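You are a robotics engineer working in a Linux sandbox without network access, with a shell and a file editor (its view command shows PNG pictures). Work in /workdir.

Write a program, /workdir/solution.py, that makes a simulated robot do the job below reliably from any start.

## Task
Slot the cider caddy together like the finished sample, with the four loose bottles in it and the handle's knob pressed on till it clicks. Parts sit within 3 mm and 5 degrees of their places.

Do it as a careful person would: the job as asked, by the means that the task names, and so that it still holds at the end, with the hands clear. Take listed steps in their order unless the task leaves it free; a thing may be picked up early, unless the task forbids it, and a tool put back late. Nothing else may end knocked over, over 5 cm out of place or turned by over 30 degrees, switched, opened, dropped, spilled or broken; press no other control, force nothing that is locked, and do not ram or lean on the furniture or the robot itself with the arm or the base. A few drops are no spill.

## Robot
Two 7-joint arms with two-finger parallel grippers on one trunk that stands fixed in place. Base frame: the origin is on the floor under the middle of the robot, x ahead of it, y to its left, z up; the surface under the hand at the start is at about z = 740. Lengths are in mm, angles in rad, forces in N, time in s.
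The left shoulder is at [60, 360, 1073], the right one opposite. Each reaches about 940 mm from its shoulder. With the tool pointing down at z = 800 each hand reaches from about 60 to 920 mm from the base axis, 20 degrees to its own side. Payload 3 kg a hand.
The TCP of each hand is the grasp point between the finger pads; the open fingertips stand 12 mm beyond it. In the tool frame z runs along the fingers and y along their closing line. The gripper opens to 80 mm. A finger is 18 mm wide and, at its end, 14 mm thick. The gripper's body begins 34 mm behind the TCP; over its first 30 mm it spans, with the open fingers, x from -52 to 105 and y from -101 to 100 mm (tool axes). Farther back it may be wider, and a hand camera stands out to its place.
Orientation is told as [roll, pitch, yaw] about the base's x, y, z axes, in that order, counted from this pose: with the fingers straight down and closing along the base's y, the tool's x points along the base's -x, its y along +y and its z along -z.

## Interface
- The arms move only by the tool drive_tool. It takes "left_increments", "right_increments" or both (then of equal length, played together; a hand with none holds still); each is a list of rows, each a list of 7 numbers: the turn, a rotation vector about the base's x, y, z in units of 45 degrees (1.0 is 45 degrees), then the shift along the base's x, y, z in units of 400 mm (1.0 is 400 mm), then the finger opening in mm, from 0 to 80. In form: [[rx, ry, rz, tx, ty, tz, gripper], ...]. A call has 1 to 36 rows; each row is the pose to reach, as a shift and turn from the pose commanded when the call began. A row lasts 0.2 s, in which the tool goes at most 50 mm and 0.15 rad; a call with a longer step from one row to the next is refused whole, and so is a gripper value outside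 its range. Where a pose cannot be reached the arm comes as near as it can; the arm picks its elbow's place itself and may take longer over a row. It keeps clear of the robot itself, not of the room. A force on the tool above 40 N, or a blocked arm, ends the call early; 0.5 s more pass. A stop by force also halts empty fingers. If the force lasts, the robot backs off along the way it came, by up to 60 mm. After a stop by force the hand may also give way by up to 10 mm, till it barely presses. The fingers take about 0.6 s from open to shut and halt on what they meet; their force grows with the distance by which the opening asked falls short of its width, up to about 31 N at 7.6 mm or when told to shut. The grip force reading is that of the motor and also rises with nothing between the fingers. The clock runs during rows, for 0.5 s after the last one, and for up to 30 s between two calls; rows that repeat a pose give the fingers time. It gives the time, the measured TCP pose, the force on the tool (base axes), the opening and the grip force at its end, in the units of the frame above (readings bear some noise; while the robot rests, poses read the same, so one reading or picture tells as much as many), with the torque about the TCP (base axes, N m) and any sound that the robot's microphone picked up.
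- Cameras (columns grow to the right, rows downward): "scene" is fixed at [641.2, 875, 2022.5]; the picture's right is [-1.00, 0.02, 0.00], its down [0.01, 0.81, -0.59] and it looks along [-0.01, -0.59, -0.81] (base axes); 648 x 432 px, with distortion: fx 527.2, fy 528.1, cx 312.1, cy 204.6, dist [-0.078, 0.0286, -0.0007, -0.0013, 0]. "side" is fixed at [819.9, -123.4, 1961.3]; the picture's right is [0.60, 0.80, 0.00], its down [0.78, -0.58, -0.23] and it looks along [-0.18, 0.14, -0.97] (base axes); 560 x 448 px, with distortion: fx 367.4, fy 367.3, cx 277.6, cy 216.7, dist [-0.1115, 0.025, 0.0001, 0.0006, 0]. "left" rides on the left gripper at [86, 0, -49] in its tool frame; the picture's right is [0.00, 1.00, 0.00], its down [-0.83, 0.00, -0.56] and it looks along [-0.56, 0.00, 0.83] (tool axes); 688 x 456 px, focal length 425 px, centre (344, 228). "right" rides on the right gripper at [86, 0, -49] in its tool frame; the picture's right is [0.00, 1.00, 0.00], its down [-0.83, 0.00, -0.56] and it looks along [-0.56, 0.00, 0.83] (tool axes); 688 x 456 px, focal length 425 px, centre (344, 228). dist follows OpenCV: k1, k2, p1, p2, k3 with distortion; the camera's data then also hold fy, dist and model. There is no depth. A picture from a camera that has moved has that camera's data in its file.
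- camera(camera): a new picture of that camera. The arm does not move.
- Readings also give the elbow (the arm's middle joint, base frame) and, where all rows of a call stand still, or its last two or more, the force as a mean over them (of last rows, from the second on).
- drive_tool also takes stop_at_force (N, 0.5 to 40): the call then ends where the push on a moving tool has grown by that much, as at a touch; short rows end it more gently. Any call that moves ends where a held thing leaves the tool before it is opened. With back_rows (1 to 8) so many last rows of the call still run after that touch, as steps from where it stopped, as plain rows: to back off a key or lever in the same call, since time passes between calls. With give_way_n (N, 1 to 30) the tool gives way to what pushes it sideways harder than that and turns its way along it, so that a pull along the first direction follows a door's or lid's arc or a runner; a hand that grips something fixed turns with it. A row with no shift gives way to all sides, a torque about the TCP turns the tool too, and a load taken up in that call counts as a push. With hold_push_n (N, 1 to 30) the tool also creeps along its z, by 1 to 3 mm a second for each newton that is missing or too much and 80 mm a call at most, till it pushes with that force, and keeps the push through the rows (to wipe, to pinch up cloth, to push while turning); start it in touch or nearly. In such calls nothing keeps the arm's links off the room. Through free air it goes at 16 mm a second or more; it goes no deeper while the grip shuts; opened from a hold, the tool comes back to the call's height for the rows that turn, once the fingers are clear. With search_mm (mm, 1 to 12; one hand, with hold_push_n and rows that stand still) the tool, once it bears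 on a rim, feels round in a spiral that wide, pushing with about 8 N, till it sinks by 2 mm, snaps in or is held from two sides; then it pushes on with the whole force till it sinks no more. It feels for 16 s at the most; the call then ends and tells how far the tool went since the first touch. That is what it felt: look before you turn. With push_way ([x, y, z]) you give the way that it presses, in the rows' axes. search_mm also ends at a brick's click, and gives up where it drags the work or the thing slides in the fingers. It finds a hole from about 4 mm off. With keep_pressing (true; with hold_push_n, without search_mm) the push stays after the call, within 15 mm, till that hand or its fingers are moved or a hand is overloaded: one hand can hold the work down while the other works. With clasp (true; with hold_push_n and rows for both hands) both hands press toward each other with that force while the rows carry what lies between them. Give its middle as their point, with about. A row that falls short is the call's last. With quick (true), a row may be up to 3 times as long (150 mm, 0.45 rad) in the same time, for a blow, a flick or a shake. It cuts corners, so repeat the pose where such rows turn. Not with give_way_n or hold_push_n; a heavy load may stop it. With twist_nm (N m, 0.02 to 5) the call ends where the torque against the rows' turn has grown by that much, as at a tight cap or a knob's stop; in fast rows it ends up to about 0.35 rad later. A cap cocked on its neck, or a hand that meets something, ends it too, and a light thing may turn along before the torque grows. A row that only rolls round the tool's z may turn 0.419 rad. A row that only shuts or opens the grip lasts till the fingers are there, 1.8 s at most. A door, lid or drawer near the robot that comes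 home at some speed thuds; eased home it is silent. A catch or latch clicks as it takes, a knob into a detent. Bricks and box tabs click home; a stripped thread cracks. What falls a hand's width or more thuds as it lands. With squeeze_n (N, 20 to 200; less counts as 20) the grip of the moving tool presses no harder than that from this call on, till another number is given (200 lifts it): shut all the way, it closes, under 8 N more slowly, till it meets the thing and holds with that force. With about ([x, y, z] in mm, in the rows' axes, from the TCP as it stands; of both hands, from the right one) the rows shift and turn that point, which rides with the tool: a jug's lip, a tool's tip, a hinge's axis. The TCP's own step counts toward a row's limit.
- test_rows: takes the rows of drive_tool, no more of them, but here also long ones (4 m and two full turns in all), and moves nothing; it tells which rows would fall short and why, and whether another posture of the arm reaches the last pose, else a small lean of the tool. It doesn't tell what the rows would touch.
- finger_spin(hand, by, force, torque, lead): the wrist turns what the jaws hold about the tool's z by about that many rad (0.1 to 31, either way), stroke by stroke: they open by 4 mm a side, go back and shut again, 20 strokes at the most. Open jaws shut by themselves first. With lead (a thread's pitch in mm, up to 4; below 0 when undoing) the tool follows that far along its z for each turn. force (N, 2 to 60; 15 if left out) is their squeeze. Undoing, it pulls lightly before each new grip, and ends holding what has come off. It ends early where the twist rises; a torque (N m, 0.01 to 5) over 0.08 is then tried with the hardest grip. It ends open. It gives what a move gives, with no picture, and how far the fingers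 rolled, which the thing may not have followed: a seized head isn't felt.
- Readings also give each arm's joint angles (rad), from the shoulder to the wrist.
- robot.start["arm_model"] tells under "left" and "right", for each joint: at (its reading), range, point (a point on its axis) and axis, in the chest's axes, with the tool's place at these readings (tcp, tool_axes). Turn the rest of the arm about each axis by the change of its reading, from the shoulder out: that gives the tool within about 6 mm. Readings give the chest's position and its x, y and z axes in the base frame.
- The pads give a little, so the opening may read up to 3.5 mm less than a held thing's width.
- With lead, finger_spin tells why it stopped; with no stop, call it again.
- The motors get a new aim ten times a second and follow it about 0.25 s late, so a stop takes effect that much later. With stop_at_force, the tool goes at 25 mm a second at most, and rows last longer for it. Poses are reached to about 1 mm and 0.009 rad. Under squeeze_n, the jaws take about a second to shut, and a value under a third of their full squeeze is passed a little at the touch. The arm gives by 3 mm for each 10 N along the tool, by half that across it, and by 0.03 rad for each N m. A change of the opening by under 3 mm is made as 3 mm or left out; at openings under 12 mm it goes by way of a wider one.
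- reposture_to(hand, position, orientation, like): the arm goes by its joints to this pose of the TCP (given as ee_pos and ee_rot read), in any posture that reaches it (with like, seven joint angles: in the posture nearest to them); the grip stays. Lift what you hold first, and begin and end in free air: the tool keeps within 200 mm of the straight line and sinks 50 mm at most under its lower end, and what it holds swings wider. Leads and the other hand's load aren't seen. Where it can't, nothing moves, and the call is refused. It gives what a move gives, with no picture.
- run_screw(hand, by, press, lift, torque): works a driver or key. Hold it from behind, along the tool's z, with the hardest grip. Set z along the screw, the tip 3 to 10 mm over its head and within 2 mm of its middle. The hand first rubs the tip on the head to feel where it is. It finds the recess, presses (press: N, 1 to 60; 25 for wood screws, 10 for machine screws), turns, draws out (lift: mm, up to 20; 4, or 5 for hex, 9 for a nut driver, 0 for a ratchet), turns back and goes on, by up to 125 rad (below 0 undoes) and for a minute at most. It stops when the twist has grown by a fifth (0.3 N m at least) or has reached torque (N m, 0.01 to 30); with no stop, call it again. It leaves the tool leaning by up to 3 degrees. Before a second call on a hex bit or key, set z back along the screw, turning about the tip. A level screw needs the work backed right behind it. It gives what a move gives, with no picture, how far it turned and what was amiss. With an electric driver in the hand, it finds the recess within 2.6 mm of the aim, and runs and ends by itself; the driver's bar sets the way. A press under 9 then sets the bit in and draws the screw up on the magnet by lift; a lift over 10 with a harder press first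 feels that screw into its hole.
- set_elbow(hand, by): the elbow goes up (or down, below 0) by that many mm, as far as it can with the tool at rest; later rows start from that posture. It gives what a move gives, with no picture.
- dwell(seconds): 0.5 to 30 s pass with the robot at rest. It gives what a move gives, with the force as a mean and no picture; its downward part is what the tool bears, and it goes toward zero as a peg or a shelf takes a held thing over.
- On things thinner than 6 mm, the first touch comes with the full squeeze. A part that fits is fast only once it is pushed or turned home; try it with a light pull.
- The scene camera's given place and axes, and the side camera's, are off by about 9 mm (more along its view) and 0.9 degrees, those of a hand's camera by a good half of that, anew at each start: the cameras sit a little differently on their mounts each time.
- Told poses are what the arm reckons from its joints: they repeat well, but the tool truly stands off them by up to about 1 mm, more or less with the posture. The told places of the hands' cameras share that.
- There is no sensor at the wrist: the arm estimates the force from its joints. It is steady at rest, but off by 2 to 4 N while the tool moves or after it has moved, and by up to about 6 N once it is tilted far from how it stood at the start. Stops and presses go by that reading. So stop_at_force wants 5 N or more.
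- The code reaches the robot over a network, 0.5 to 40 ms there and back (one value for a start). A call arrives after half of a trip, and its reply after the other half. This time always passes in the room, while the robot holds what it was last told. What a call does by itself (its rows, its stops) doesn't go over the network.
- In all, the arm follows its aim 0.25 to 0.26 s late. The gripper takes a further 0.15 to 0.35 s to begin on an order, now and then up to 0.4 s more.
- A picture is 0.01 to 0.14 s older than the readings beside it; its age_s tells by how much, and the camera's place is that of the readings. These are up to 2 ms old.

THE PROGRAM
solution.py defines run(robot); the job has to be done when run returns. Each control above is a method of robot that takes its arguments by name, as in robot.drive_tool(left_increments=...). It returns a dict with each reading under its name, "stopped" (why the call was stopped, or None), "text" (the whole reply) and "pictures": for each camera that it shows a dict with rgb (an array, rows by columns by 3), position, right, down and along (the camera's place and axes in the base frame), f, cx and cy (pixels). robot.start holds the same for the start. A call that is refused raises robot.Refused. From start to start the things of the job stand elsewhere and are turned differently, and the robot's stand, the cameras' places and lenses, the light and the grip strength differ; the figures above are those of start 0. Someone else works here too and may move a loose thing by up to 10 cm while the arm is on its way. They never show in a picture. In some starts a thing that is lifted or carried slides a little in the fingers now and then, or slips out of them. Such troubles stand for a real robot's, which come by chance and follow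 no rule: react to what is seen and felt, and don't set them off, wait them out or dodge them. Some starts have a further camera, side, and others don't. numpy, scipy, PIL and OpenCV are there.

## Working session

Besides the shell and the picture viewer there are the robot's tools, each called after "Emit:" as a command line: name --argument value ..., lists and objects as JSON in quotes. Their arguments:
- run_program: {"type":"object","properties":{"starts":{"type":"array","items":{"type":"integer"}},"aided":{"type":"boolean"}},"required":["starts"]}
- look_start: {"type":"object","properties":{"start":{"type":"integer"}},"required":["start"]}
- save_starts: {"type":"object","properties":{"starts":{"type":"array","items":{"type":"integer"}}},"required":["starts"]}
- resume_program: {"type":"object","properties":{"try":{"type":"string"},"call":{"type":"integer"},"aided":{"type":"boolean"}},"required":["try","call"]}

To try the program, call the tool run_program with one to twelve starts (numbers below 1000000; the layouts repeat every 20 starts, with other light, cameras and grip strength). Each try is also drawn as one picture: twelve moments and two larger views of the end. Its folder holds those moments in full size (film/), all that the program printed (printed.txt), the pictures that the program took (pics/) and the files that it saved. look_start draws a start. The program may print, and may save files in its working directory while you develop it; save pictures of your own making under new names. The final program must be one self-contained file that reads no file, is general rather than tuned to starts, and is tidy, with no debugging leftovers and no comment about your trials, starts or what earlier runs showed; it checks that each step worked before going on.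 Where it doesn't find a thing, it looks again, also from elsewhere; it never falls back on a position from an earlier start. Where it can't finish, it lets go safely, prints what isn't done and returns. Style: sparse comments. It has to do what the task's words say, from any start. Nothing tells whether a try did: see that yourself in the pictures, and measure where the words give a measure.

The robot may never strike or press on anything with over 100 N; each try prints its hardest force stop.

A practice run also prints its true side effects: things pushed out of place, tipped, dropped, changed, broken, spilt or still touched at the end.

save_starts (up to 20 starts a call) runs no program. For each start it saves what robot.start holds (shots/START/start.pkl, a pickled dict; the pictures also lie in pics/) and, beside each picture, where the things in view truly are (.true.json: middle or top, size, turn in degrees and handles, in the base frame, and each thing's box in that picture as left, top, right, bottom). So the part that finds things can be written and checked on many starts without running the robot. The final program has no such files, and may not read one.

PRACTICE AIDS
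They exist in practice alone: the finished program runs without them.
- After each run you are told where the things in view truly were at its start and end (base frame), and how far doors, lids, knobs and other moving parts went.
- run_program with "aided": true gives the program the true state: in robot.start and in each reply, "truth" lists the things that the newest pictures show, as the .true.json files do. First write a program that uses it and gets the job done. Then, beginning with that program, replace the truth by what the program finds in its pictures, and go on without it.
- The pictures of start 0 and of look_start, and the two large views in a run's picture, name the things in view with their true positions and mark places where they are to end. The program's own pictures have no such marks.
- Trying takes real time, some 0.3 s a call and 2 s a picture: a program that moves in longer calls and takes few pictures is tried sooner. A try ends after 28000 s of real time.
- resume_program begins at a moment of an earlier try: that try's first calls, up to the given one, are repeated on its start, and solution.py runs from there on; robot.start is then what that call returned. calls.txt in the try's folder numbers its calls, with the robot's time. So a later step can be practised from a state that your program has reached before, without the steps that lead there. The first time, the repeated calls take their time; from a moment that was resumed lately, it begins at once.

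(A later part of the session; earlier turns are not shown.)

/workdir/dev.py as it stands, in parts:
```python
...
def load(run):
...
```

```bash
cd /workdir && sed -n 1,270p src/h_job.py
```

```text
# ---------------------------------------------------------------- handling

ON_TABLE = spread(8, 0.6, 0.5, 5)
IN_HAND = np.r_[5, 0.5, 5, rad([0.9, 5, 0.7])]
PLAY = {END: np.r_[0.6, 0.6, 0.3, rad([1.2, 0.2, 0.5])], HANDLE: spread(0.6, 0.3, 2.5), KNOB: spread(0.8, 0.5, 2.5), FLOOR: FIXED}
NEAR, FAR = (8, 5, 3, 2), (30, 20, 12, 7, 4, 2)


def laid(shape, T, height=0.0):
    return shifted(T, Z * (height - apply(T, shape.points)[:, 2].min()))


def lies(shape):
    """The ways in which a part may come to rest, the likeliest first."""
    flat = spin(X, 90)
    turns = {FLOOR: [at()], HANDLE: [spin(X, 92)], BOTTLE: [at(), flat], KNOB: [at(), flat, spin(X, 180)],
             PEG: [at(), flat, spin(Y, 90), spin(X, 180)]}.get(shape, [at(), flat])
    return [laid(shape, shifted(T, -apply(T, shape.middle))) for T in turns]


def shows(quality, thing):
    return merit(quality, [thing]) > (0.33 if thing.shape is BOTTLE else 0.48)


class Handler(Planner):
    def park(self, *arms):
        for arm in arms:
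            try:
                arm.park()
            except NoWay:
                arm.other.park()
                arm.park()

    def spot_check(self, thing, views):
        """Refits a resting thing; it is lost if it does not show there."""
        before = thing.T
        for reaches in (NEAR, FAR):
            quality = fit({thing: spread(0.3, 0.4)}, views, self.things, reaches, [([thing], pose(thing.middle), ON_TABLE)])
            note("spot", thing.name, quality[thing], step_between(before, thing.T))
            if shows(quality, thing):
                return gap(before, nearest_twin(thing.shape, thing.T, before))
            thing.T = before
        raise Lost(thing)

    def take_hold(self, plan):
        """Looks at the thing from above, goes down and shuts the fingers on it."""
        arm, thing, grasp = plan.arm, plan.thing, plan.grasp
        self.park(arm.other)
        thing.T = thing.T @ plan.taken
        arm.travel(backed(thing.T @ grasp.T, 75), grasp.opening)
        for back in (75, 40):
            if back < 75:
                arm.move(backed(thing.T @ grasp.T, back), speed=16)
            before = thing.T
            shift, degrees = self.spot_check(thing, [arm.snap()])
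            thing.T = nearest_twin(thing.shape, thing.T, before)
            if shift > 10 or degrees > 12:
                raise Trouble(f"the {thing.name} had moved")
        tool = thing.T @ grasp.T
        arm.settle(backed(tool, 24))
        if arm.feel((tool - arm.T)[:3, 3], 7):
            raise Lost(thing)
        arm.grip(0)
        note("grip", thing.name, arm.width, step_between(tool, arm.T))
        if not -4.5 < arm.width - grasp.width < 1.5:
            arm.grip(grasp.opening)
            raise Lost(thing)
        pad = inv(arm.T) @ tool @ at(z=PAD)
        squared = pose(pad[:3, 3] * [1, 0, 1], swing(pad[:3, 1], Y) @ pad[:3, :3])
        arm.take(thing, squared @ at(z=-PAD) @ inv(grasp.T), grasp)

    def pick(self, plan):
        self.take_hold(plan)
        plan.arm.move(shifted(plan.arm.T, 40 * Z), speed=10)

    def watch(self, arm, views, extra=None, caddy=True):
        """Refits the caddy and what the arm holds, trusting this arm's own camera for where they are."""
        members = self.caddy() if caddy else []
        level = at(*self.floor.p[:2], TABLE, heading(self.floor.T)) @ inv(self.floor.T)
        for thing in members:
            thing.T = level @ thing.T
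        free = {t: PLAY.get(t.shape, spread(0.8, 0.5, 0.3)) for t in members if t.shape is not BOTTLE}
        frame = list(free)
        free.update(extra or {})
        slack = {v: spread(0.25, 0.04) if v.mount is arm.mount else spread(1.2, 0.2) for v in views}
        groups = [(members, self.floor.T, spread(5, 0.15, 0.6, 2))]
        if arm.held:
            free[arm.held] = FIXED
            groups.append(([arm.held], arm.T @ at(z=PAD), IN_HAND))
        before = {t: t.T for t in [*members, *free]}
        for reaches, swung in [(NEAR, 0), (FAR, 0)] + [(FAR, a) for a in (15, -15, 35, -35) if arm.held]:
            if arm.held:
                arm.held.T = arm.T @ at(z=PAD) @ spin(Y, swung) @ at(z=-PAD) @ arm.hold
            quality = fit(free, views, self.things, reaches, groups, slack=slack)
            note("watch", "%.2f" % merit(quality, frame), *[f"{t.name} {quality[t][0]:.2f}/{quality[t][1]} {np.round(step_between(before[t], t.T) * [1, 1, 1, 57, 57, 57], 1)}" for t in [*members[:1], arm.held, *(extra or ())] if t])
            found = not members or merit(quality, frame) > 0.5
            if found and (not arm.held or shows(quality, arm.held)):
                if arm.held:
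                    arm.hold = inv(arm.T) @ arm.held.T
                return quality
            for thing, T in before.items():
                thing.T = T
        raise Trouble(f"the {arm.held.name} does not show in the hand") if found else Lost(self.floor)

    def let_go(self, arm):
        arm.release()
        arm.move(shifted(arm.T, 40 * Z), speed=8)

    def send_watcher(self, arm, goal, tools):
        """Brings the other hand's camera to where it sees the held part and its goal, clear of these poses of the hand."""
        focus = [arm.held, Thing(arm.held.shape, goal)]
        try:
            self.approach(arm.other, focus, 190 + 0.8 * arm.held.shape.radius, facing=arm.T[:3, 1],
                          keep_off=list(zip(tools, arm.chain.solve(tools)[0])))
        except NoWay:
            note("no watcher")

    def set_down(self, arm, goal):
        """Stands what the arm holds on the table."""
        thing = arm.held
        arm.travel(shifted(goal @ inv(arm.hold), 25 * Z))
        self.send_watcher(arm, goal, self.going(goal @ inv(arm.hold), UP))
        self.watch(arm, [arm.snap(), arm.other.snap()], caddy=False)
        arm.settle(shifted(goal @ inv(arm.hold), 8 * Z))
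        if not arm.feel(-16 * Z, 6, 1.5):
            note("no touch")
        self.let_go(arm)
        thing.T = shifted(goal, (thing.p - goal[:3, 3]) * [1, 1, 0])
        self.spot_check(thing, [arm.snap(), arm.other.snap()])

    def shift(self, thing, keep_clear=(), onward=None):
        """Moves a thing out of the way of the work or, with onward (a plan), to where that plan's hand can take it."""
        others = [t for t in self.things if t is not thing]
        for spot in self.spots(thing, [] if onward else [Thing(WORK, self.site), *keep_clear], onward):
            if onward and self.taking(onward.arm, onward.grasp, Thing(thing.shape, spot), others)[0] + onward.cost > 8.5:
                continue
            plan = self.plan(thing, spot, UP, limit=12)
            if plan.arm:
                note("shift", thing.name, spot[:3, 3], heading(spot), plan.arm.side, plan.cost)
                self.pick(plan)
                self.set_down(plan.arm, spot @ plan.put)
                return True
        return False

    def clear(self, parts, but=None):
        """Moves one of the small things that stand among these parts; returns whether it did."""
        return any(self.shift(t, parts) for t in self.small() if t is not but and any(between(part, t, 10) < 10 for part in parts))

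    def slide(self, stand, goal):
        """Draws the holder or the rest along the table."""
        riders, by = self.riders(stand), goal[:3, 3] - stand.p
        if self.clear([Thing(t.shape, shifted(t.T, by)) for t in [stand] + riders]):
            return False
        plan = self.plan(stand, goal, [], riders, limit=14)
        note("slide", stand.name, by, plan.cost)
        if plan.arm:
            self.take_hold(plan)
            start, plan.arm.held = plan.arm.T[:3, 3], None
            plan.arm.feel((goal[:3, 3] - stand.p) * [1, 1, 0], 12, 2)
            self.slide_by(stand, plan.arm.T[:3, 3] - start)
            self.let_go(plan.arm)
            for thing in [stand] + riders:
                self.spot_check(thing, [plan.arm.snap()])
        return True

    def look_about(self, point):
        """Pictures from several sides of the table round a point."""
        patch = [Thing(PATCH, at(*point[:2], TABLE + 15))]
        views = []
        for arm in sorted(self.arms, key=lambda arm: -arm.sign * point[1]):
            self.park(arm.other)
            for _ in range(3 - len(views)):
                try:
                    views.append(self.glance(arm, patch, 370, unlike=views))
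                except NoWay:
                    break
            if len(views) == 3:
                break
        return views

    def relocate(self, thing):
        """Finds a thing again that was moved or has fallen; the floor is sought with all that stands on it."""
        members = self.caddy() if thing is self.floor else [thing]
        if len(members) > 1:
            templates = [Template([(t.shape, inv(thing.T) @ t.T) for t in members], 360, 20)]
        else:
            templates = [Template([(thing.shape, T)], 360, play=spread(1, 2)) for T in lies(thing.shape)]
        centre = thing.middle
        views = self.look_about(centre)
        for area in ([(c - 190, c + 190) for c in centre[:2]], ROOM):
            if area is ROOM:
                views += self.tour(STOPS)
            share, found = self.best_match(templates, views, area, 5, members)
            note("relocate", thing.name, share, found and found[0].T)
            if share > (0.33 if thing.shape is BOTTLE else 0.48):
                for member, match in zip(members, found):
                    member.T = match.T
                return
        raise Stuck(f"the {thing.name} cannot be found")


PATCH = Shape("patch", [block(GREY, (-90, 90), (-90, 90), (0, 20))], 20)


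# ---------------------------------------------------------------- the job

class Stuck(Exception):
    """The job cannot go on."""


ASIDE = [(0, 0), (0, 0), (0.8, 0), (-0.8, 0), (0, 1), (0, -1), (1.6, 0), (-1.6, 0)]


class Job(Handler):
    def __init__(self, robot):
        super().__init__(robot)
        self.to_slide, self.laid, self.inspected, self.clicked = {}, False, 0, False

    def error(self, seat):
        """How far a part is from its place in the caddy: mm and degrees."""
        place = self.floor.T @ seat.T
        T = nearest_twin(seat.shape, seat.thing.T, place)
        return norm(apply(T, seat.shape.middle) - apply(place, seat.shape.middle)), gap(T, place)[1]

    def short(self, seat, thing, step=0 * Z):
        """How far a part still has to go in to get to this offset from its place."""
        return (thing.p - self.goal(seat)[:3, 3] - step) @ unit(self.way(seat)[-1] * [1, 1, seat.shape is not END])

    def sits(self, seat):
        shift, degrees = self.error(seat)
        pegged = any(s.thing for s in self.seats if s.shape is PEG)
        return shift < 2.2 and degrees < 2.5 and (seat.shape is not END or pegged or self.short(seat, seat.thing) < 1.0)

    def lay_floor(self):
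        """Clears a site for the work and puts the floor there."""
        if self.site is None:
            self.floor = self.loose(FLOOR)[0]
            self.site, self.to_slide = self.choose_site()
        if any(self.shift(thing) for thing in self.crowd(self.site)):
            return
        for stand, goal in self.to_slide.items():
            if norm(stand.p - goal[:3, 3]) < 6 or self.slide(stand, goal):
                del self.to_slide[stand]
            return
        plan = self.plan(self.floor, self.site, UP, limit=20)
        if not self.stands_at(self.site):
            if not plan.arm:
                raise Stuck("no way to move the caddy's floor")
            self.pick(plan)
            return self.set_down(plan.arm, self.site @ plan.put)
        self.floor.T = nearest_twin(FLOOR, self.floor.T, self.site)
        self.laid = True

    def tool_for(self, arm, seat, twin, step):
        return shifted(self.goal(seat) @ twin, step) @ inv(arm.hold)

    def look(self, arm):
        self.watch(arm, [arm.snap(), arm.other.snap()])

    def line_up(self, arm, seat, twin, step):
        """Brings the held part to an offset from its place, by what both cameras have just shown."""
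        for _ in range(3):
            tool = self.tool_for(arm, seat, twin, step)
            shift, degrees = gap(arm.held.T, tool @ arm.hold)
            arm.settle(tool)
            if shift < 2 and degrees < 1:
                return
            self.look(arm)
```

```bash
cd /workdir && sed -n 270,520p src/h_job.py; cat src/z_note.py hooks.py er.py mkres.py p.py bexp.sh
```

```text
            self.look(arm)

    def push_home(self, arm, seat, twin, aside=0 * Z):
        """Takes the held part the last of its way; returns whether it got there."""
        if seat.shape is KNOB:
            return self.press(arm, seat, twin)
        inward = -unit(self.way(seat)[-1] * [1, 1, seat.shape is not END])
        if seat.shape is END and arm.held.p[2] > TABLE + 3:
            arm.feel(-11 * Z, 6, 1.0)
            note("touch", arm.held.p, arm.force)
            arm.settle(shifted(arm.T, 0.2 * Z))
        extra, within = {END: (2.5, 0.9), HANDLE: (0.0, 1.5)}.get(seat.shape, (1.0, 2.0))
        for _ in range(2):
            home = (self.tool_for(arm, seat, twin, aside) - arm.T)[:3, 3] * [1, 1, seat.shape is not END]
            stopped = arm.feel(home + extra * inward, 7, 2.5)
            self.look(arm)
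            short = self.short(seat, arm.held)
            note("pushed", stopped, arm.force, short)
            if short < within or short > 6:
                break
        return short < within

    def insert(self, arm, seat, twin):
        """Takes the held part in from its first station; where it catches, draws it back and tries a little aside."""
        station, asides = 0, list(ASIDE)
        self.look(arm)
        while asides:
            aside = self.floor.T[:3, :3] @ np.roll([*asides[0], 0], int(seat.shape in (END, HANDLE, KNOB)))
            self.line_up(arm, seat, twin, self.way(seat)[station] + aside)
            if station == len(seat.way) - 1:
                if self.push_home(arm, seat, twin, aside):
                    return
            else:
                step = self.way(seat)[station + 1]
                arm.feel((self.tool_for(arm, seat, twin, step + aside) - arm.T)[:3, 3], 7)
                self.look(arm)
                if self.short(seat, arm.held, step) < 4:
                    station += 1
                    continue
            note("caught", station)
            asides.pop(0)
            arm.move(shifted(arm.T, -self.short(seat, arm.held, self.way(seat)[station]) * unit(self.way(seat)[-1] * [1, 1, seat.shape is not END])), speed=5)
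            self.look(arm)
        for step in self.way(seat)[station::-1]:
            arm.move(self.tool_for(arm, seat, twin, step), speed=6)
        raise Trouble(f"the {seat.shape.name} does not go in")

    def back_up(self, arm, handle, keep_off):
        """Sets the shut fingers against the handle's head."""
        out = -handle.T[:3, 2]
        tools = [hand_pose(handle.p + 10.3 * out, heading(self.floor.T) + yaw, 0, PAD) for yaw in (0, 180)]
        q, awkward = arm.chain.solve(tools)
        cost = awkward + [5 * ramp(arm.apart(T, joints, 0, their=keep_off), 50, 10) for T, joints in zip(tools, q)]
        tool = tools[np.argmin(cost)]
        arm.travel(shifted(tool, 14 * out + 45 * Z), 0)
        arm.move(shifted(tool, 14 * out), speed=10)
        self.watch(arm, [arm.snap()])
        arm.settle(shifted(tool, out * ((handle.p - tool[:3, 3]) @ out + 14)))
        arm.move(shifted(arm.aim, out * ((handle.p - arm.T[:3, 3]) @ out + 10.3)), speed=2)

    def press(self, arm, seat, twin):
        """Presses the knob on with the other hand behind the handle; returns whether it clicked."""
        other, handle, tool = arm.other, seat.anchors[0].thing, self.tool_for(arm, seat, twin, 0 * Z)
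        inward = -handle.T[:3, 2]
        self.back_up(other, handle, (tool, arm.chain.solve([tool])[0][0]))
        stand, idle = other.T[:3, 3], (other.force - arm.force) @ inward / 2
        clicked = "click" in arm.drive(arm.paced([shifted(tool, -8 * inward)], 2), stop_at_force=8)["text"]
        for _ in range(45):
            push, yielded = (other.force - arm.force) @ inward / 2 - idle, (other.T[:3, 3] - stand) @ inward
            note("press", round(push, 1), round(yielded, 1), round(self.short(seat, arm.held), 1), arm.force, other.force, arm.width)
            if clicked or push > 31 or self.short(seat, arm.held) < -9:
                break
            reply = arm.drive_both(shifted(arm.aim, (1.0 if yielded < 1.5 else 0.4) * inward), shifted(other.aim, -np.clip(0.3 + 0.5 * yielded, 0, 1) * inward))
            clicked = "click" in reply["text"]
            if clicked: note(reply["text"][-200:])
        arm.drive_both(arm.T, shifted(other.T, 0.5 * inward))
        other.move(shifted(other.T, 12 * inward), speed=4)
        other.move(shifted(other.T, 45 * Z), speed=12)
        self.clicked = clicked
        self.send_watcher(arm, self.goal(seat), self.going(tool, self.way(seat)))
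        return clicked

    def leave(self, arm, seat):
        """Lets go of a part in its place and measures how it sits."""
        thing = arm.held
        self.let_go(arm)
        seat.thing = thing
        thing.T = nearest_twin(seat.shape, thing.T, self.goal(seat))
        quality = self.watch(arm, [arm.snap(), arm.other.snap()], {thing: spread(3, 2, 2)})
        if not shows(quality, thing):
            seat.thing = None
            raise Lost(thing)
        note("placed", thing.name, self.error(seat), step_between(self.floor.T @ seat.T, thing.T) * [1, 1, 1, 57, 57, 57])

    def fill(self, seat, plan):
        arm = plan.arm
        note("fill", plan.thing.name, arm.side, round(plan.cost, 1), plan.grasp.T[:3, 3], plan.grasp.T[:3, 2])
        self.pick(plan)
        arm.travel(self.tool_for(arm, seat, plan.put, self.way(seat)[0]))
        self.send_watcher(arm, self.goal(seat), self.going(self.tool_for(arm, seat, plan.put, 0 * Z), self.way(seat)))
        self.insert(arm, seat, plan.put)
        self.leave(arm, seat)

    def correct(self, seat):
        """Takes hold of a part that sits askew and eases it into place."""
        seat.corrections += 1
        plan = self.plan(seat.thing, self.goal(seat), [], limit=14)
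        note("correct", seat.thing.name, self.error(seat), plan.cost)
        if not plan.arm:
            return
        arm, twin = plan.arm, inv(self.goal(seat)) @ nearest_twin(seat.shape, self.goal(seat), seat.thing.T @ plan.taken)
        self.take_hold(plan)
        thing, seat.thing = seat.thing, None
        try:
            self.send_watcher(arm, self.goal(seat), self.going(arm.T, []))
            self.look(arm)
            arm.settle(self.tool_for(arm, seat, twin, 1.5 * Z * (seat.shape is BOTTLE)))
            self.push_home(arm, seat, twin)
            self.leave(arm, seat)
        finally:
            if arm.held:
                self.let_go(arm)
                seat.thing = thing

    def inspect(self):
        """Measures every part of the caddy from four sides."""
        views = []
        for arm in self.arms:
            self.park(arm.other)
            for _ in range(2):
                try:
                    views.append(self.glance(arm, self.caddy(), 300, unlike=views))
                except NoWay:
                    break
        self.watch(self.right, views, {t: spread(3, 1, 1) if t.shape is BOTTLE else 2 * PLAY.get(t.shape, spread(0.8, 0.5, 0.3)) for t in self.caddy()})
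        self.inspected = len(self.caddy())
        note("inspect", *[f"{s.shape.name} {self.error(s)[0]:.1f}/{self.error(s)[1]:.1f}" for s in self.seats if s.thing])

    def prepare(self, seat):
        """Makes room for the next part or brings it within better reach; returns whether anything was done."""
        for in_hand in (False, True):
            plan = self.plan_seat(seat, self.small(), in_hand)
            if plan.arm:
                if self.clear(self.sweep(plan, self.goal(seat), self.way(seat), in_hand), plan.thing):
                    return True
                if in_hand and seat.shape in SMALL:
                    return any(self.shift(t, onward=plan) for t in self.loose(seat.shape))
        return False

    def advance(self):
        """Does the next step; returns False when none is left."""
        if not self.laid:
            self.lay_floor()
            return True
        seats = self.open_seats()
        if (not seats or seats[0].shape is HANDLE) and self.inspected != len(self.caddy()):
            self.inspect()
        for seat in self.seats:
            if seat.thing and seat.corrections < 2 and not self.sits(seat):
                self.correct(seat)
                self.inspected = 0
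                return True
        for seat in seats:
            plan = self.plan_seat(seat)
            if plan.arm:
                self.fill(seat, plan)
            if plan.arm or self.prepare(seat):
                return True
        if seats:
            raise Stuck(f"no way to bring the {seats[0].shape.name} to its place")
        return False

    def free_hands(self):
        """Puts down what the hands hold and lifts them clear."""
        for arm in self.arms:
            if arm.held:
                thing = arm.held
                things = arm.obstacles()
                for spot in self.spots(thing, [Thing(WORK, self.site)]):
                    goal = spot @ lies(thing.shape)[0]
                    twin = self.putting(arm, arm.grasp, thing.shape, goal, UP, things)[1]
                    if twin is not None:
                        self.set_down(arm, goal @ twin)
                        break
                else:
                    raise Stuck(f"no place to put the {thing.name} down")
            elif arm.T[2, 3] < TABLE + 240:
                arm.feel(50 * Z, 10, 5)

    def recover(self, missing):
        self.free_hands()
        while missing:
            self.relocate(missing[-1])
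            missing.pop()

    def build(self):
        missing, troubled, setbacks = [], False, 0
        for _ in range(70):
            try:
                if troubled:
                    self.recover(missing)
                    troubled = False
                if not self.advance():
                    return
            except Trouble as trouble:
                print(f"Setback: {trouble}")
                note("TROUBLE", trouble)
                troubled, setbacks = True, setbacks + 1
                if isinstance(trouble, Lost) and trouble.thing not in missing:
                    missing.append(trouble.thing)
                if setbacks > 12:
                    break
        raise Stuck("too many setbacks")

    def withdraw(self):
        """Lets go of what is still held, on whatever lies below, and takes both hands clear."""
        with suppress(Trouble, Stuck):
            self.free_hands()
        for arm in self.arms:
            with suppress(Trouble):
                if arm.held:
                    arm.feel(Z * (TABLE - arm.T[2, 3]), 6)
                    self.let_go(arm)
        for arm in self.arms:
            with suppress(Trouble):
                self.park(arm)

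    def report(self):
        for seat in self.seats:
            if not seat.thing:
                print(f"Not done: a {seat.shape.name} is not in the caddy.")
            elif np.any(np.array(self.error(seat)) > (3, 5)):
                print(f"Not done: a {seat.shape.name} sits %.1f mm and %.1f degrees off its place." % self.error(seat))
        print("The knob clicked home." if self.clicked else "Not done: the knob has not clicked home.")


def run(robot):
    job = Job(robot)
    try:
        job.survey()
        job.build()
    except (Trouble, Stuck) as reason:
        print(f"Cannot go on: {reason}.")
    job.withdraw()
    job.report()


def note(*words):
    with np.printoptions(precision=2, suppress=True):
        print(*[np.array(w, float) if isinstance(w, tuple) else w for w in words], flush=True, file=NOTE_FILE[0])


NOTE_FILE = [None]


import pickle as _pk, time as _time, traceback as _tb
class _Log:
    def __init__(s,r): s._r=r; s.start=r.start; s.Refused=r.Refused; s.log=[('start',{},s._slim(r.start))]; s.pics=0
    def _slim(s,o): return {k:(v if k!='pictures' else {c:{a:b for a,b in p.items() if a!='rgb'} for c,p in v.items()}) for k,v in o.items()}
    def __getattr__(s,n):
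        def f(**k):
            try: o=getattr(s._r,n)(**k)
            except s.Refused as e:
                s.log.append((n,dict(k,why=str(e)),None)); raise
            s.log.append((n,k,s._slim(o)))
            if n=='camera': s.pics+=1
            elif n!='test_rows':
                ex=[(x+' '+str(o[x]))[:150] for x in o if not x.startswith(('left_','right_','chest')) and 'joints allow' not in x and x not in('stopped','text','time_s','truth','pictures','arm_model') and 'changed by as much' not in str(o[x])]
                if ex: note('  REPLY',len(s.log)-1,ex)
            return o
        return f
_SH={s.name:s for s in (FLOOR,END,RAIL,PEG,RACK,REST,LOWER,UPPER,HOLDER,KNOB,HANDLE,BOTTLE)}
def dump(b,tag):
    r=b.left.robot;ix=lambda t:None if t is None else b.things.index(t)
    _pk.dump(([(t.name,t.T) for t in b.things],{a.side:a.mount.T for a in b.arms},b.outline),open(tag+'.pkl','wb'))
    _pk.dump(dict(calls=len(r.log)-1+_BASE[0],start={k:r.start[k] for k in('arm_model','chest position','chest axes')},site=b.site,laid=b.laid,inspected=b.inspected,
        slide=[(ix(t),T) for t,T in b.to_slide.items()],seats=[ix(s.thing) for s in b.seats],sample=[ix(t) for t in b.sample],
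        arms=[(a.aim,a.opening,a.T,a.width,a.q) for a in b.arms]),open(tag+'.meta','wb'))
_BASE=[0]
def restore(robot,state):
    (th,ms,ol),meta=state;_BASE[0]=meta['calls']
    robot.start={**meta['start'],**{k:v for k,v in robot.start.items() if k!='arm_model'}}
    for h in('left','right'): robot.start.setdefault(h+'_ee_pos',[0,0,0]);robot.start.setdefault(h+'_ee_rot',[0,0,0]);robot.start.setdefault(h+'_force',[0,0,0]);robot.start.setdefault(h+'_width',0);robot.start.setdefault(h+'_joint angles',[0]*7)
    b=Job(robot);b.things+=[Thing(_SH[n],np.array(T)) for n,T in th];b.outline=np.array(ol,np.float32);b.sample=[b.things[k] for k in meta['sample']]
    for a,(aim,op,T,w,q) in zip(b.arms,meta['arms']): a.mount.T=np.array(ms[a.side]);a.opening=op;a.aim=np.array(aim);a.T=np.array(T);a.width=w;a.q=np.array(q)
    b.floor=b.things[0];b.site=None if meta['site'] is None else np.array(meta['site']);b.laid=meta['laid'];b.inspected=meta['inspected']
    b.to_slide={b.things[k]:np.array(T) for k,T in meta['slide']}
    for s,k in zip(b.seats,meta['seats']): s.thing=None if k is None else b.things[k]
    return b
_advance=Job.advance;_STEP=[0]
def _adv(b):
    r=b.left.robot;_STEP[0]+=1
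    if not (b.left.held or b.right.held): dump(b,'s%02d'%_STEP[0])
    note('--- step',_STEP[0],'call',len(r.log)-1+_BASE[0],'pic',r.pics,'cpu',round(_time.process_time()))
    return _advance(b)
Job.advance=_adv
_init=Trouble.__init__
def _tinit(s,*a):
    Exception.__init__(s,*a);note('  raise',*a,[f.name for f in _tb.extract_stack()[-7:-1]])
Trouble.__init__=_tinit
_run=run
def run(robot):
    r=_Log(robot);NOTE_FILE[0]=open('notes.txt','w')
    try: _run(r)
    except Exception: print(_tb.format_exc()[-900:])
    finally: _pk.dump(r.log,open('log.pkl','wb'))
def run(robot):
    job = restore(robot,STATE)
    try:
        job.build()
    except (Trouble, Stuck) as reason:
        print(f"Cannot go on: {reason}.")
    job.withdraw()
    job.report()
import sys,pickle,glob,os,numpy as np
run,st,tag,exp=int(sys.argv[1]),int(sys.argv[2]),sys.argv[3],sys.argv[4]
d=f'/workdir/runs/{run:03d}_start{st}/'
w=pickle.load(open(d+tag+'.pkl','rb'))
if os.path.exists(d+tag+'.meta'): meta=pickle.load(open(d+tag+'.meta','rb'))
else:
    log=pickle.load(open(d+'log.pkl','rb'));meta=dict(calls=len(log)-1,start={k:log[0][2][k] for k in('arm_model','chest position','chest axes')})
def plain(x):
    if isinstance(x,dict): return {k:plain(v) for k,v in x.items()}
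    if isinstance(x,(list,tuple)): return [plain(v) for v in x]
    return x.tolist() if hasattr(x,'tolist') else x
src=''.join(open(f).read() for f in sorted(glob.glob('/workdir/src/*.py')))
open('/workdir/solution.py','w').write(src+'\nSTATE='+repr(plain((w,meta)))+'\n'+open(exp).read()+open('/workdir/hooks.py').read())
print('call',meta['calls'])
import re
def sub(f,a,b,n=1):
    s=open(f).read()
    assert s.count(a)>=1,(f,a)
    assert n==0 or s.count(a)==n,(f,a,s.count(a))
    open(f,'w').write(s.replace(a,b))
def cut(f,a,b,new):
    s=open(f).read();i=s.index(a);j=s.index(b,i) if b else len(s)
    open(f,'w').write(s[:i]+new+s[j:])
G='/workdir/src/g_plan.py';H='/workdir/src/h_job.py';E_='/workdir/src/e_arm.py';F='/workdir/src/f_bench.py';D='/workdir/src/d_search.py';C='/workdir/src/c_vision.py';B='/workdir/src/b_parts.py';A='/workdir/src/a_geometry.py'
cd /workdir; cat src/*.py exp.py hooks.py > solution.py
```

```bash
cd /workdir && cat tr.py te.py tc.py && grep -n -A60 "step 24" runs/015_start1/notes.txt | cut -c1-220 | head -90
```

```text
# tr.py run start from to name... : truth of things at camera calls
import pickle,sys,numpy as np
log=pickle.load(open('/workdir/runs/%03d_start%s/log.pkl'%(int(sys.argv[1]),sys.argv[2]),'rb'))
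last={};pic=0
for k,(n,kw,o) in enumerate(log):
    if n=='camera': pic+=1
    if not int(sys.argv[3])<=k<=int(sys.argv[4]) or not o or not o.get('truth'): continue
    row=[]
    for t in o['truth']:
        if any(w in t['name'] for w in sys.argv[5:]):
            s='%s %s y%s t%s'%(t['name'].split()[-1],' '.join('%g'%c for c in t['centre']),t['yaw'],t.get('tilt'))
            if s not in last: row.append(s);last[s]=1
    if row: print(k,'pic',pic,kw.get('camera'),'; '.join(row))
# te.py run start [calls...] : true errors of the parts in the floor's frame (latest truth of each thing up to that call)
import pickle,sys,numpy as np
def errors(log,upto):
    seen={}
    for n,kw,o in log[:upto+1]:
        if o and o.get('truth'):
            for t in o['truth']:
                key=t['name']
                L=seen.setdefault(key,[])
                L[:]=[x for x in L if np.linalg.norm(np.subtract(x['centre'],t['centre']))>25 or (key=='caddy divider' and abs(x['tilt']-t['tilt'])>90)]+[t]
    f=seen['caddy floor'][-1];a=np.radians(f['yaw']);
    if np.sin(a)<0: a+=np.pi
    R=np.array([[np.cos(a),np.sin(a),0],[-np.sin(a),np.cos(a),0],[0,0,1]]);c=np.r_[f['centre'][:2],740]
    nom={'caddy end':[(s*72.3,0,101.2) for s in(1,-1)],'caddy rail':[(0,s*69.2,75) for s in(1,-1)],'caddy divider':[(0,0,58)],'locking peg':[(s*88.9,0,29) for s in(1,-1)],
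     'pear cider bottle':[(s*34.8,t*34.8,94) for s in(1,-1) for t in(1,-1)],'caddy handle':[(0.8,0,180)],'handle knob':[(-88.9,0,180)]}
    out=[]
    for name,ps in nom.items():
        for p in ps:
            best=[(R@(np.array(t['centre'])-c)-p,t) for t in seen.get(name,[])]
            for d,t in [b for b in best if np.linalg.norm(b[0])<14][-2 if name=='caddy divider' else -1:]:
                out.append('%s(%s) t%d'%(name.split()[-1][:4],' '.join('%.1f'%v for v in d),min(t['tilt']%90,-t['tilt']%90)))
    return out
if __name__=='__main__':
    log=pickle.load(open('/workdir/runs/%03d_start%s/log.pkl'%(int(sys.argv[1]),sys.argv[2]),'rb'))
    for k in map(int,sys.argv[3:] or [len(log)]): print(k,*errors(log,k))
# tc.py run start from to [name]: calls
from dev import *
log=pickle.load(open('/workdir/runs/%03d_start%s/log.pkl'%(int(sys.argv[1]),sys.argv[2]),'rb'))
for k in range(int(sys.argv[3]),int(sys.argv[4])+1):
    n,kw,o=log[k]
    if n=='camera': continue
    if n=='test_rows': print(k,n,(o or {}).get('text','')[:150]);continue
    for h in('left','right'):
        if h+'_increments' in kw or kw.get('hand')==h:
            T=readings(o,h);print(k,n[:5],h[0],len(kw.get(h+'_increments',[])),'t%.1f'%o['time_s'],T[:3,3].round(1),T[:3,2],'w',o[h+'_width'],'g',o[h+'_gripper_force'],'F',o[h+'_force'],(o['stopped'] or '')[:50],[(t['centre'],t['tilt']) for t in o.get('truth',[]) if len(sys.argv)>5 and sys.argv[5] in t['name']])
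267:--- step 24 call 817 pic 258 cpu 159
268-watch 0.84 floor 0.62/291 [-0.4  1.6 -0.1 -0.  -0.  -0.1] floor 0.62/291 [-0.4  1.6 -0.1 -0.  -0.  -0.1] lower divider 0.33/92 [ 0.2  1.9 -0.3 -0.2  0.4 -0.3] upper divider 0.59/116 [ 1.4 -0.1 -0.1  0.2 -0.   0. ] en
269-inspect lower divider 0.8/0.3 upper divider 0.6/2.2 end 0.7/0.2 end 0.3/0.2 peg 0.7/0.6 peg 0.8/0.8 rail 0.4/0.6 rail 1.0/0.8 bottle 4.7/1.0 bottle 0.9/1.0 bottle 1.9/1.6 bottle 0.6/0.6
270-fill handle left 6.1 [-4.   0.   3.2] [ 1.  0. -0.]
271-spot handle [  0.75 150.  ] [-0.28 -0.29  0.23  0.   -0.    0.  ]
272-spot handle [ 0.75 96.  ] [-0.33 -0.12 -0.16 -0.    0.    0.  ]
273-grip handle 26.6 [-0.68  0.05 -0.48  0.   -0.   -0.  ]
274-watch 0.85 floor 0.50/116 [-1.  -1.1 -0.1 -0.   0.   0.1] handle 0.92/190 [-0.3  0.5 -0.1  0.4  0.1  0. ]
275-watch 0.86 floor 0.58/132 [ 0.  -0.1 -0.  -0.1 -0.  -0. ] handle 0.95/172 [-0.   0.1 -0.  -0.   0.3  0. ]
276-watch 0.88 floor 0.60/135 [ 0.1  0.2 -0.1 -0.  -0.   0. ] handle 0.86/160 [-0.2  0.  -0.2  0.5 -0.7 -0. ]
277-watch 0.78 floor 0.55/133 [ 0.2 -0.4  0.3  0.  -0.2  0.1] handle 0.83/136 [ 0.4  0.   0.4 -0.  -0.9 -0. ]
278-pushed False [1.7 0.5 3.7] 9.800550653890754
279-caught 2
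280-watch 0.86 floor 0.55/136 [-0.1  0.4 -0.  -0.   0.1 -0.1] handle 0.88/140 [-0.  -0.  -0.1 -0.  -0.  -0. ]
281-watch 0.87 floor 0.57/135 [-0.1 -0.4 -0.1 -0.   0.  -0. ] handle 0.84/157 [-0.2 -0.  -0.3  0.2 -0.3 -0. ]
282-watch 0.65 floor 0.56/128 [-0.6  0.1  0.4 -0.  -0.2  0. ] handle 0.78/145 [ 0.5  0.   0.1 -0.  -3.1  0.1]
283-pushed True [ 1.7 -0.1  1.1] 24.00734886651068
284-caught 2
285-watch 0.84 floor 0.55/134 [-0.3  0.1  0.1 -0.   0.1 -0. ] handle 0.88/140 [ 0.  -0.   0.1 -0.1 -0.1 -0. ]
286-watch 0.85 floor 0.57/134 [-0.3 -0.2  0.  -0.   0.1  0. ] handle 0.88/154 [ 0.  -0.  -0.3  0.1 -1.8  0. ]
287-watch 0.86 floor 0.57/134 [ 0.2  0.1  0.  -0.   0.  -0.1] handle 0.90/155 [ 0.3 -0.   0.1 -0.1 -1.7 -0. ]
288-watch 0.84 floor 0.56/133 [-0.1  0.2  0.  -0.   0.   0.1] handle 0.88/155 [ 0.2 -0.  -0.  -0.1 -1.8  0. ]
289-watch 0.56 floor 0.50/133 [ 0.4 -0.2  0.6  0.  -0.1 -0.1] handle 0.71/140 [ 0.2 -0.   0.3  0.   0.8 -0. ]
290-pushed False [-0.7  0.2  4.7] 8.062669672719672
291-caught 2
292-watch 0.83 floor 0.54/134 [-0.3 -0.  -0.2 -0.   0.   0.2] handle 0.85/155 [-0.7  0.  -0.7  0.3 -0.6  0. ]
293-watch 0.85 floor 0.56/133 [-0.1 -0.1 -0.  -0.   0.  -0. ] handle 0.83/156 [ 0.6  0.   0.3 -0.1 -1.9  0. ]
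294-watch 0.84 floor 0.57/134 [-0.  0. -0. -0.  0.  0.] handle 0.89/151 [ 0.1  0.  -0.1  0.1 -1.5  0.1]
295-watch 0.84 floor 0.60/133 [ 0.  -0.2 -0.  -0.  -0.   0. ] handle 0.89/145 [ 0.4  0.   0.1 -0.1 -1.8  0. ]
296-watch 0.70 floor 0.63/129 [-0.1 -0.   0.3 -0.  -0.2 -0. ] handle 0.81/124 [-0.7 -0.  -0.7  0.5 -0.6  0.1]
297-pushed True [1.1 1.8 1.5] 27.969197830004454
298-caught 2
299-watch 0.84 floor 0.62/134 [ 0.1  0.1  0.2 -0.  -0.  -0. ] handle 0.86/126 [ 0.5  0.   0.5 -0.4  0.4 -0.1]
300-watch 0.82 floor 0.60/136 [-0.1  0.  -0.  -0.   0.1 -0.1] handle 0.85/134 [ 0.4  0.   0.3 -0.3 -0.1 -0.1]
301-watch 0.82 floor 0.57/133 [-0.2 -0.   0.1 -0.   0.  -0. ] handle 0.81/141 [-0.3 -0.  -0.3  0.1 -0.4  0. ]
302-watch 0.80 floor 0.80/139 [ 0.5 -0.2  0.3 -0.  -0.2  0.1] handle 0.96/114 [ 0.7  0.   0.4 -0.2 -1.5  0. ]
303-pushed True [-0.1  0.   1.1] 24.243425474645363
304-caught 2
305-watch 0.83 floor 0.66/136 [-0.2  0.1  0.1  0.   0.1 -0.1] handle 0.91/120 [-0.2 -0.  -0.2  0.1 -0.1 -0. ]
306-watch 0.82 floor 0.65/133 [-0.1 -0.1  0.  -0.   0.  -0.1] handle 0.84/134 [ 0.  -0.  -0.2  0.1 -3.   0.1]
307-watch 0.82 floor 0.67/135 [-0.2  0.2 -0.  -0.   0.   0. ] handle 0.91/127 [ 0.3 -0.  -0.2  0.  -3.8  0.1]
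308-watch 0.83 floor 0.72/135 [-0.1 -0.  -0.1  0.   0.   0. ] handle 0.89/127 [ 0.6 -0.1  0.  -0.2 -4.8  0. ]
309-watch 0.86 floor 0.78/131 [-0.4 -0.   0.1 -0.  -0.2  0.1] handle 0.87/112 [ 0.6  0.   0.5 -0.3  1.7 -0.1]
310-pushed True [-0.4  0.8  3.4] 31.808330363455553
311-caught 2
312-watch 0.84 floor 0.67/135 [ 0.3 -0.1  0.1 -0.   0.  -0.1] handle 0.91/114 [ 0.2  0.   0.1 -0.1  0.1 -0. ]
313-watch 0.82 floor 0.54/133 [-0.2  0.1  0.2 -0.   0.1 -0. ] handle 0.89/125 [-0.9 -0.1 -0.7  0.3 -2.2  0. ]
314-watch 0.82 floor 0.57/131 [-0.   0.1  0.5 -0.   0.2 -0.1] handle 0.91/111 [ 1.5 -0.   0.5 -0.5 -2.9 -0.1]
315-watch 0.81 floor 0.60/129 [ 0.4  0.2  0.5 -0.   0.1  0.1] handle 0.88/106 [ 0.2  0.   0.  -0.3 -1.6 -0.1]
316-watch 0.48 floor 0.55/130 [-0.4 -0.1 -0.2 -0.  -0.1  0.6] handle 0.67/94 [ 0.4  0.   0.3 -0.1 -0.3 -0. ]
317-watch 0.56 floor 0.30/127 [-2.8 -0.2  0.1  0.  -0.2  0.8] handle 0.69/94 [ 0.2 -0.   0.2 -0.1 -0.4 -0.1]
318-pushed True [ 0.3 -2.3  2.5] 22.83576097453836
319-caught 2
320-watch 0.78 floor 0.47/130 [ 2.   0.6 -0.1 -0.  -0.  -0.2] handle 0.85/96 [ 0.6  0.   0.2 -0.2  0.5 -0.1]
321-watch 0.79 floor 0.56/133 [ 0.4 -0.1 -0.2  0.  -0.   0. ] handle 0.92/109 [-1.2 -0.  -0.6  0.3 -0.2  0. ]
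322-watch 0.79 floor 0.51/132 [-0.3  0.2 -0.   0.  -0.  -0. ] handle 0.82/107 [ 0.1  0.  -0.1  0.3 -1.1  0.1]
323-pushed True [-1.1 -2.6  4.2] 34.60095022251713
324-caught 2
325-watch 0.78 floor 0.53/129 [-0.2  0.1  0.1  0.  -0.  -0. ] handle 0.83/107 [ 0.  -0.  -0.   0.1 -0.2  0. ]
326-  raise the handle does not go in ['run', 'build', '_adv', 'advance', 'fill', 'insert']
327-TROUBLE the handle does not go in
```

```bash
cd /workdir && python3 tc.py 15 1 850 900 | cut -c1-200; python3 tr.py 15 1 845 900 "caddy handle" "caddy end" "caddy floor" | cut -c1-260
```

```text
850 drive l 20 t1280.0 [641.1 388.7 925. ] [ 0.01 -0.   -1.  ] w 26.6 g 34.3 F [-0.6, -0.2, -1.6]  []
851 test_rows every row is in reach
852 drive r 18 t1284.5 [ 438.7   63.2 1214. ] [ 0.13  0.11 -0.99] w 80.0 g 0.0 F [0.3, 1.1, 0.6]  []
855 drive l 2 t1286.1 [641.1 387.3 925.4] [-0. -0. -1.] w 26.6 g 33.8 F [0.3, -1.6, -0.3]  []
856 drive l 4 t1287.5 [639.4 372.  925.1] [ 0. -0. -1.] w 26.6 g 33.7 F [0.1, 0.0, 0.1]  []
859 drive l 2 t1289.1 [639.4 371.8 925. ] [ 0. -0. -1.] w 26.6 g 33.8 F [-0.3, -0.9, -0.4]  []
860 drive l 1 t1289.8 [638.2 372.9 925.2] [-0.   -0.01 -1.  ] w 26.6 g 34.0 F [0.0, -0.8, 1.1]  []
861 drive l 1 t1290.5 [638.4 372.9 925.9] [ 0.01 -0.01 -1.  ] w 26.6 g 33.3 F [1.1, -0.8, 0.5]  []
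862 drive l 36 t1298.2 [613.5 231.6 924.3] [ 0.01 -0.01 -1.  ] w 26.6 g 34.2 F [1.3, 0.5, 0.7]  []
865 drive l 3 t1300.2 [612.7 231.7 924.6] [ 0. -0. -1.] w 26.6 g 34.0 F [1.2, -0.1, 0.6]  []
866 drive l 1 t1300.9 [612.8 230.7 924.6] [ 0.  0. -1.] w 26.6 g 34.0 F [-0.2, 1.5, 4.5]  []
867 drive l 1 t1301.6 [613.6 231.8 924.3] [ 0.  0. -1.] w 26.6 g 34.2 F [-0.2, -0.2, 2.5]  []
868 drive l 16 t1305.3 [606.4 194.5 924.9] [ 0.    0.01 -1.  ] w 26.6 g 34.1 F [1.7, 0.5, 3.7]  []
871 drive l 9 t1308.5 [610.9 221.5 924.9] [ 0.    0.01 -1.  ] w 26.6 g 34.5 F [-1.5, -2.7, 0.7]  []
874 drive l 4 t1310.6 [612.9 232.6 924.8] [ 0.01  0.02 -1.  ] w 26.6 g 34.2 F [0.4, -0.3, 0.9]  []
877 drive l 2 t1312.3 [613.  232.3 924.9] [ 0.01  0.02 -1.  ] w 26.6 g 34.2 F [-0.1, -1.3, 2.0]  []
878 drive l 1 t1313.1 [613.7 232.6 924.5] [ 0.01  0.02 -1.  ] w 26.6 g 33.9 F [1.6, -1.9, 4.2]  []
879 drive l 1 t1313.8 [613.4 232.9 924. ] [ 0.    0.03 -1.  ] w 26.6 g 34.0 F [0.4, -0.2, 5.2]  []
880 drive l 15 t1316.9 [608.4 208.6 923.9] [ 0.    0.03 -1.  ] w 26.6 g 34.2 F [1.7, -0.1, 1.1] stopped in row 13 (left hand): the force on the to []
883 drive l 7 t1319.7 [610.8 220.9 923.5] [ 0.    0.03 -1.  ] w 26.6 g 33.4 F [0.4, -3.2, 0.6]  []
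886 drive l 5 t1322.2 [612.3 229.  924.6] [ 0.01  0.07 -1.  ] w 26.6 g 34.5 F [1.0, -5.2, 2.1]  []
887 drive l 1 t1322.9 [611.8 230.6 924.3] [ 0.02  0.09 -1.  ] w 26.6 g 34.6 F [-0.2, -3.7, 1.5]  []
888 drive l 1 t1323.6 [611.9 230.7 924.2] [ 0.01  0.08 -1.  ] w 26.6 g 34.1 F [2.4, -2.7, 0.6]  []
891 drive l 4 t1325.8 [612.  232.4 924.2] [ 0.02  0.11 -0.99] w 26.6 g 33.6 F [1.6, -3.9, 2.6]  []
894 drive l 4 t1328.0 [612.2 232.8 924.6] [ 0.02  0.14 -0.99] w 26.6 g 34.3 F [-1.0, -1.9, 2.3]  []
895 drive l 1 t1328.8 [611.8 233.4 924.4] [ 0.03  0.15 -0.99] w 26.6 g 34.7 F [0.2, -1.5, 2.9]  []
896 drive l 1 t1329.5 [611.8 233.5 924.2] [ 0.02  0.14 -0.99] w 26.6 g 34.2 F [-0.1, -2.3, 0.1]  []
899 drive l 15 t1333.9 [606.4 197.  925.3] [ 0.02  0.14 -0.99] w 26.6 g 34.1 F [-0.7, 0.2, 4.7]  []
845 pic 264 None floor 591 106 754 y-100.0 t0; end 604 177 841 y-10.0 t0; end 579 34 841 y-10.0 t0; handle 482 370 764 y20.0 t90
847 pic 264 None handle 482 370 764 y19.0 t90
848 pic 264 None handle 482 369 804 y20.0 t90
849 pic 264 None handle 483 369 804 y20.0 t90
850 pic 264 None handle 624 300 920 y-10.0 t90
852 pic 264 None handle 624 299 920 y-9.0 t90
855 pic 266 None handle 625 298 920 y-10.0 t90
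856 pic 266 None handle 623 283 920 y-9.0 t90
860 pic 268 None handle 621 284 920 y-14.0 t90
861 pic 268 None handle 622 284 921 y-12.0 t90
862 pic 268 None end 579 35 841 y-10.0 t0; handle 597 142 919 y-12.0 t90
865 pic 270 None handle 597 142 919 y-10.0 t90
866 pic 270 None handle 598 142 919 y-10.0 t90
867 pic 270 None end 604 178 841 y-10.0 t0; handle 598 143 919 y-12.0 t90
868 pic 270 None end 603 172 841 y-10.0 t4; end 578 30 841 y-10.0 t3; handle 591 105 920 y-12.0 t90
871 pic 272 None handle 596 132 920 y-12.0 t90
874 pic 274 None end 604 179 841 y-10.0 t0; handle 598 143 919 y-8.0 t90
878 pic 276 None handle 599 144 919 y-11.0 t90
879 pic 276 None handle 599 144 920 y-16.0 t89
880 pic 276 None floor 591 105 754 y-100.0 t0; end 602 170 841 y-10.0 t4; end 578 28 841 y-10.0 t4; handle 594 119 922 y-21.0 t88
883 pic 278 None handle 597 132 921 y-21.0 t88
886 pic 280 None handle 597 140 919 y-12.0 t90
887 pic 280 None end 604 178 841 y-10.0 t1; end 579 35 841 y-10.0 t1; handle 597 142 920 y-13.0 t89
888 pic 280 None handle 597 142 920 y-15.0 t89
891 pic 282 None end 604 179 841 y-10.0 t1; handle 597 144 920 y-14.0 t89
894 pic 284 None handle 597 144 919 y-12.0 t90
895 pic 284 None handle 597 145 920 y-13.0 t89
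896 pic 284 None handle 597 145 920 y-15.0 t89
899 pic 286 None end 602 171 841 y-10.0 t4; handle 592 109 920 y-12.0 t90
```

```bash
cd /workdir && cat dev.py | head -80; ls runs/015_start1 | head -20; ls runs/015_start1/pics | sed -n 1,5p;  ls runs/015_start1/pics | wc -l; python3 -c "
import json;d=json.load(open('shots/1/pics/000_scene.true.json'));print(d if not isinstance(d,dict) else d.keys())" | cut -c1-2500
```

```text
import sys,os,glob,json,pickle,time
_src=''.join(open(f).read() for f in sorted(glob.glob('/workdir/src/*.py')))
open('/tmp/built.py','w').write(_src)
exec(compile(_src,'/tmp/built.py','exec'))
np.set_printoptions(precision=2,suppress=True,linewidth=200)
CAM0=pose((86,0,-48.2),turn([-0.468,-0.468,1.5193]))
def toolof(p): return pose(p['position'],np.array([p['right'],p['down'],p['along']]).T)@inv(CAM0)
def truth_things(tr):
    out=[]
    for x in tr:
        n=x['name'];c=x['centre'];T=at(c[0],c[1],x['foot_top_z'][0],x['yaw'])
        if n=='caddy floor': out.append(Thing(FLOOR,T))
        elif n=='caddy end': out.append(Thing(END,T))
        elif n=='caddy rail':
            out.append(Thing(RAIL,T))
            out.append(Thing(RACK,at(c[0],c[1],740,x['yaw']+(0 if c[1]>[y for y in tr if y['name']=='caddy floor'][0]['centre'][1] else 180))))
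        elif n=='caddy divider': out.append(Thing(UPPER if x['tilt']>90 else LOWER,T))
        elif n=='locking peg': out.append(Thing(PEG,T))
        elif n=='pear cider bottle': out.append(Thing(BOTTLE,T))
        elif n=='handle knob': out.append(Thing(KNOB,T))
        elif n=='key holder': out.append(Thing(HOLDER,T))
        elif n=='caddy handle':
            out.append(Thing(HANDLE,at(*c,x['yaw'])@spin(X,90)@at(z=-93.5)))
            out.append(Thing(REST,at(c[0],c[1],740,x['yaw']-90)))
    return out
def truth(s): return truth_things(json.load(open(f'/workdir/shots/{s}/pics/000_scene.true.json'))['things'])
def overlay(view,things,S=2,reach=3,crop=None):
    im=cv2.resize(view.rgb[...,::-1].astype(np.uint8),None,fx=S,fy=S,interpolation=cv2.INTER_CUBIC)
    for t in things:
        e=Edges(view,t,[o for o in things if o is not t],reach)
        if not e.count: continue
        r=e.residuals()
        for q,a,w in zip(view.project(apply(t.T,e.points)),r,e.weights):
            cv2.circle(im,tuple(int(v) for v in (q+.5)*S*4-2),4,(0,255,0) if abs(a)<1.2 and w>.1 else (0,0,255),-1,cv2.LINE_AA,2)
    return im
def tile(ims,out,cols):
    h=max(i.shape[0] for i in ims); w=max(i.shape[1] for i in ims)
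    M=np.zeros((-(-len(ims)//cols)*h,cols*w,3),np.uint8)
    for k,i in enumerate(ims): M[k//cols*h:k//cols*h+i.shape[0],k%cols*w:k%cols*w+i.shape[1]]=i
    cv2.imwrite(out,M)
def faces(shape,things,views,reach=3,fold=(0,1),thr=0.12,minw=6):
    keys={};rows=[]
    lathe=isinstance(shape.solids[0],Lathe)
    def key(p,n):
        p=p.copy();n=n.copy()
        if lathe:
            r=np.hypot(*p[:2]);n=np.array([(n[:2]@p[:2])/r,0,n[2]]);p=np.array([r,0,p[2]])
        for a in fold:
            if p[a]<0: p[a]*=-1;n[a]*=-1
        n=np.round(n,2)+0.
        k=(tuple(n.tolist()),round(float(n@p)*2)/2 if np.abs(n).max()>.99 else ('z',int(p[2]//(10 if lathe else 25))*(10 if lathe else 25)))
        return keys.setdefault(k,len(keys))
    for v in views:
        for t in things:
            if t.shape is not shape: continue
            e=Edges(v,t,[o for o in things if o is not t],reach)
            if not e.count: continue
            r=e.residuals();J=e.slopes()[0][:,:3]
            for i,k in enumerate(e.index):
                n1,n2=shape.n1[k],shape.n2[k]
                if e.weights[i]<.2: continue
                if n1@n2>.95: c=[J[i]@n1/2,J[i]@n2/2]
                else: c=J[i]@np.linalg.pinv(np.array([n1,n2]))
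                rows.append((key(shape.points[k],n1),key(shape.points[k],n2),c[0],c[1],r[i],e.weights[i]))
    A=np.zeros((len(rows),len(keys)));r=np.array([x[4] for x in rows]);w0=np.array([x[5] for x in rows])
    for i,x in enumerate(rows): A[i,x[0]]+=x[2];A[i,x[1]]+=x[3]
    d=np.zeros(len(keys))
    for s in (3,2,1,.7,.5,.5):
        w=w0/(1+((r+A@d)/s)**2);H=A.T@(w[:,None]*A)+np.eye(len(keys))*.5;d=-np.linalg.solve(H,A.T@(w*r))
    sd=np.sqrt(np.diag(np.linalg.inv(H)))
    print('==',shape.name)
    for k,i in sorted(keys.items(),key=lambda x:str(x[0])):
        if abs(d[i])>thr and sd[i]<1/np.sqrt(minw): print('  ',k,'%+.2f +-%.2f'%(d[i],sd[i]*.5))
def readings(o,h): return pose(o[h+'_ee_pos'],Rotation.from_euler('xyz',o[h+'_ee_rot']).as_matrix()@DOWN)
def load(run):
    d=glob.glob(f'/workdir/runs/{run:03d}_*')[0];log=pickle.load(open(d+'/log.pkl','rb'))
    files=[f for f in sorted(glob.glob(d+'/pics/*.png'),key=lambda f:int(os.path.basename(f).split('_')[0])) if '/000_' not in f];out=[];k=0
    for n,kw,o in log:
        if o and 'left_ee_pos' in o: last=o
        if n=='camera':
calls.txt
film
film.png
log.pkl
notes.txt
pics
printed.txt
s01.meta
s01.pkl
s02.meta
s02.pkl
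s03.meta
s03.pkl
s04.meta
s04.pkl
s05.meta
s05.pkl
s06.meta
s06.pkl
s07.meta
000_left.json
000_left.png
000_right.json
000_right.png
000_scene.json
856
dict_keys(['time_s', 'things'])
```

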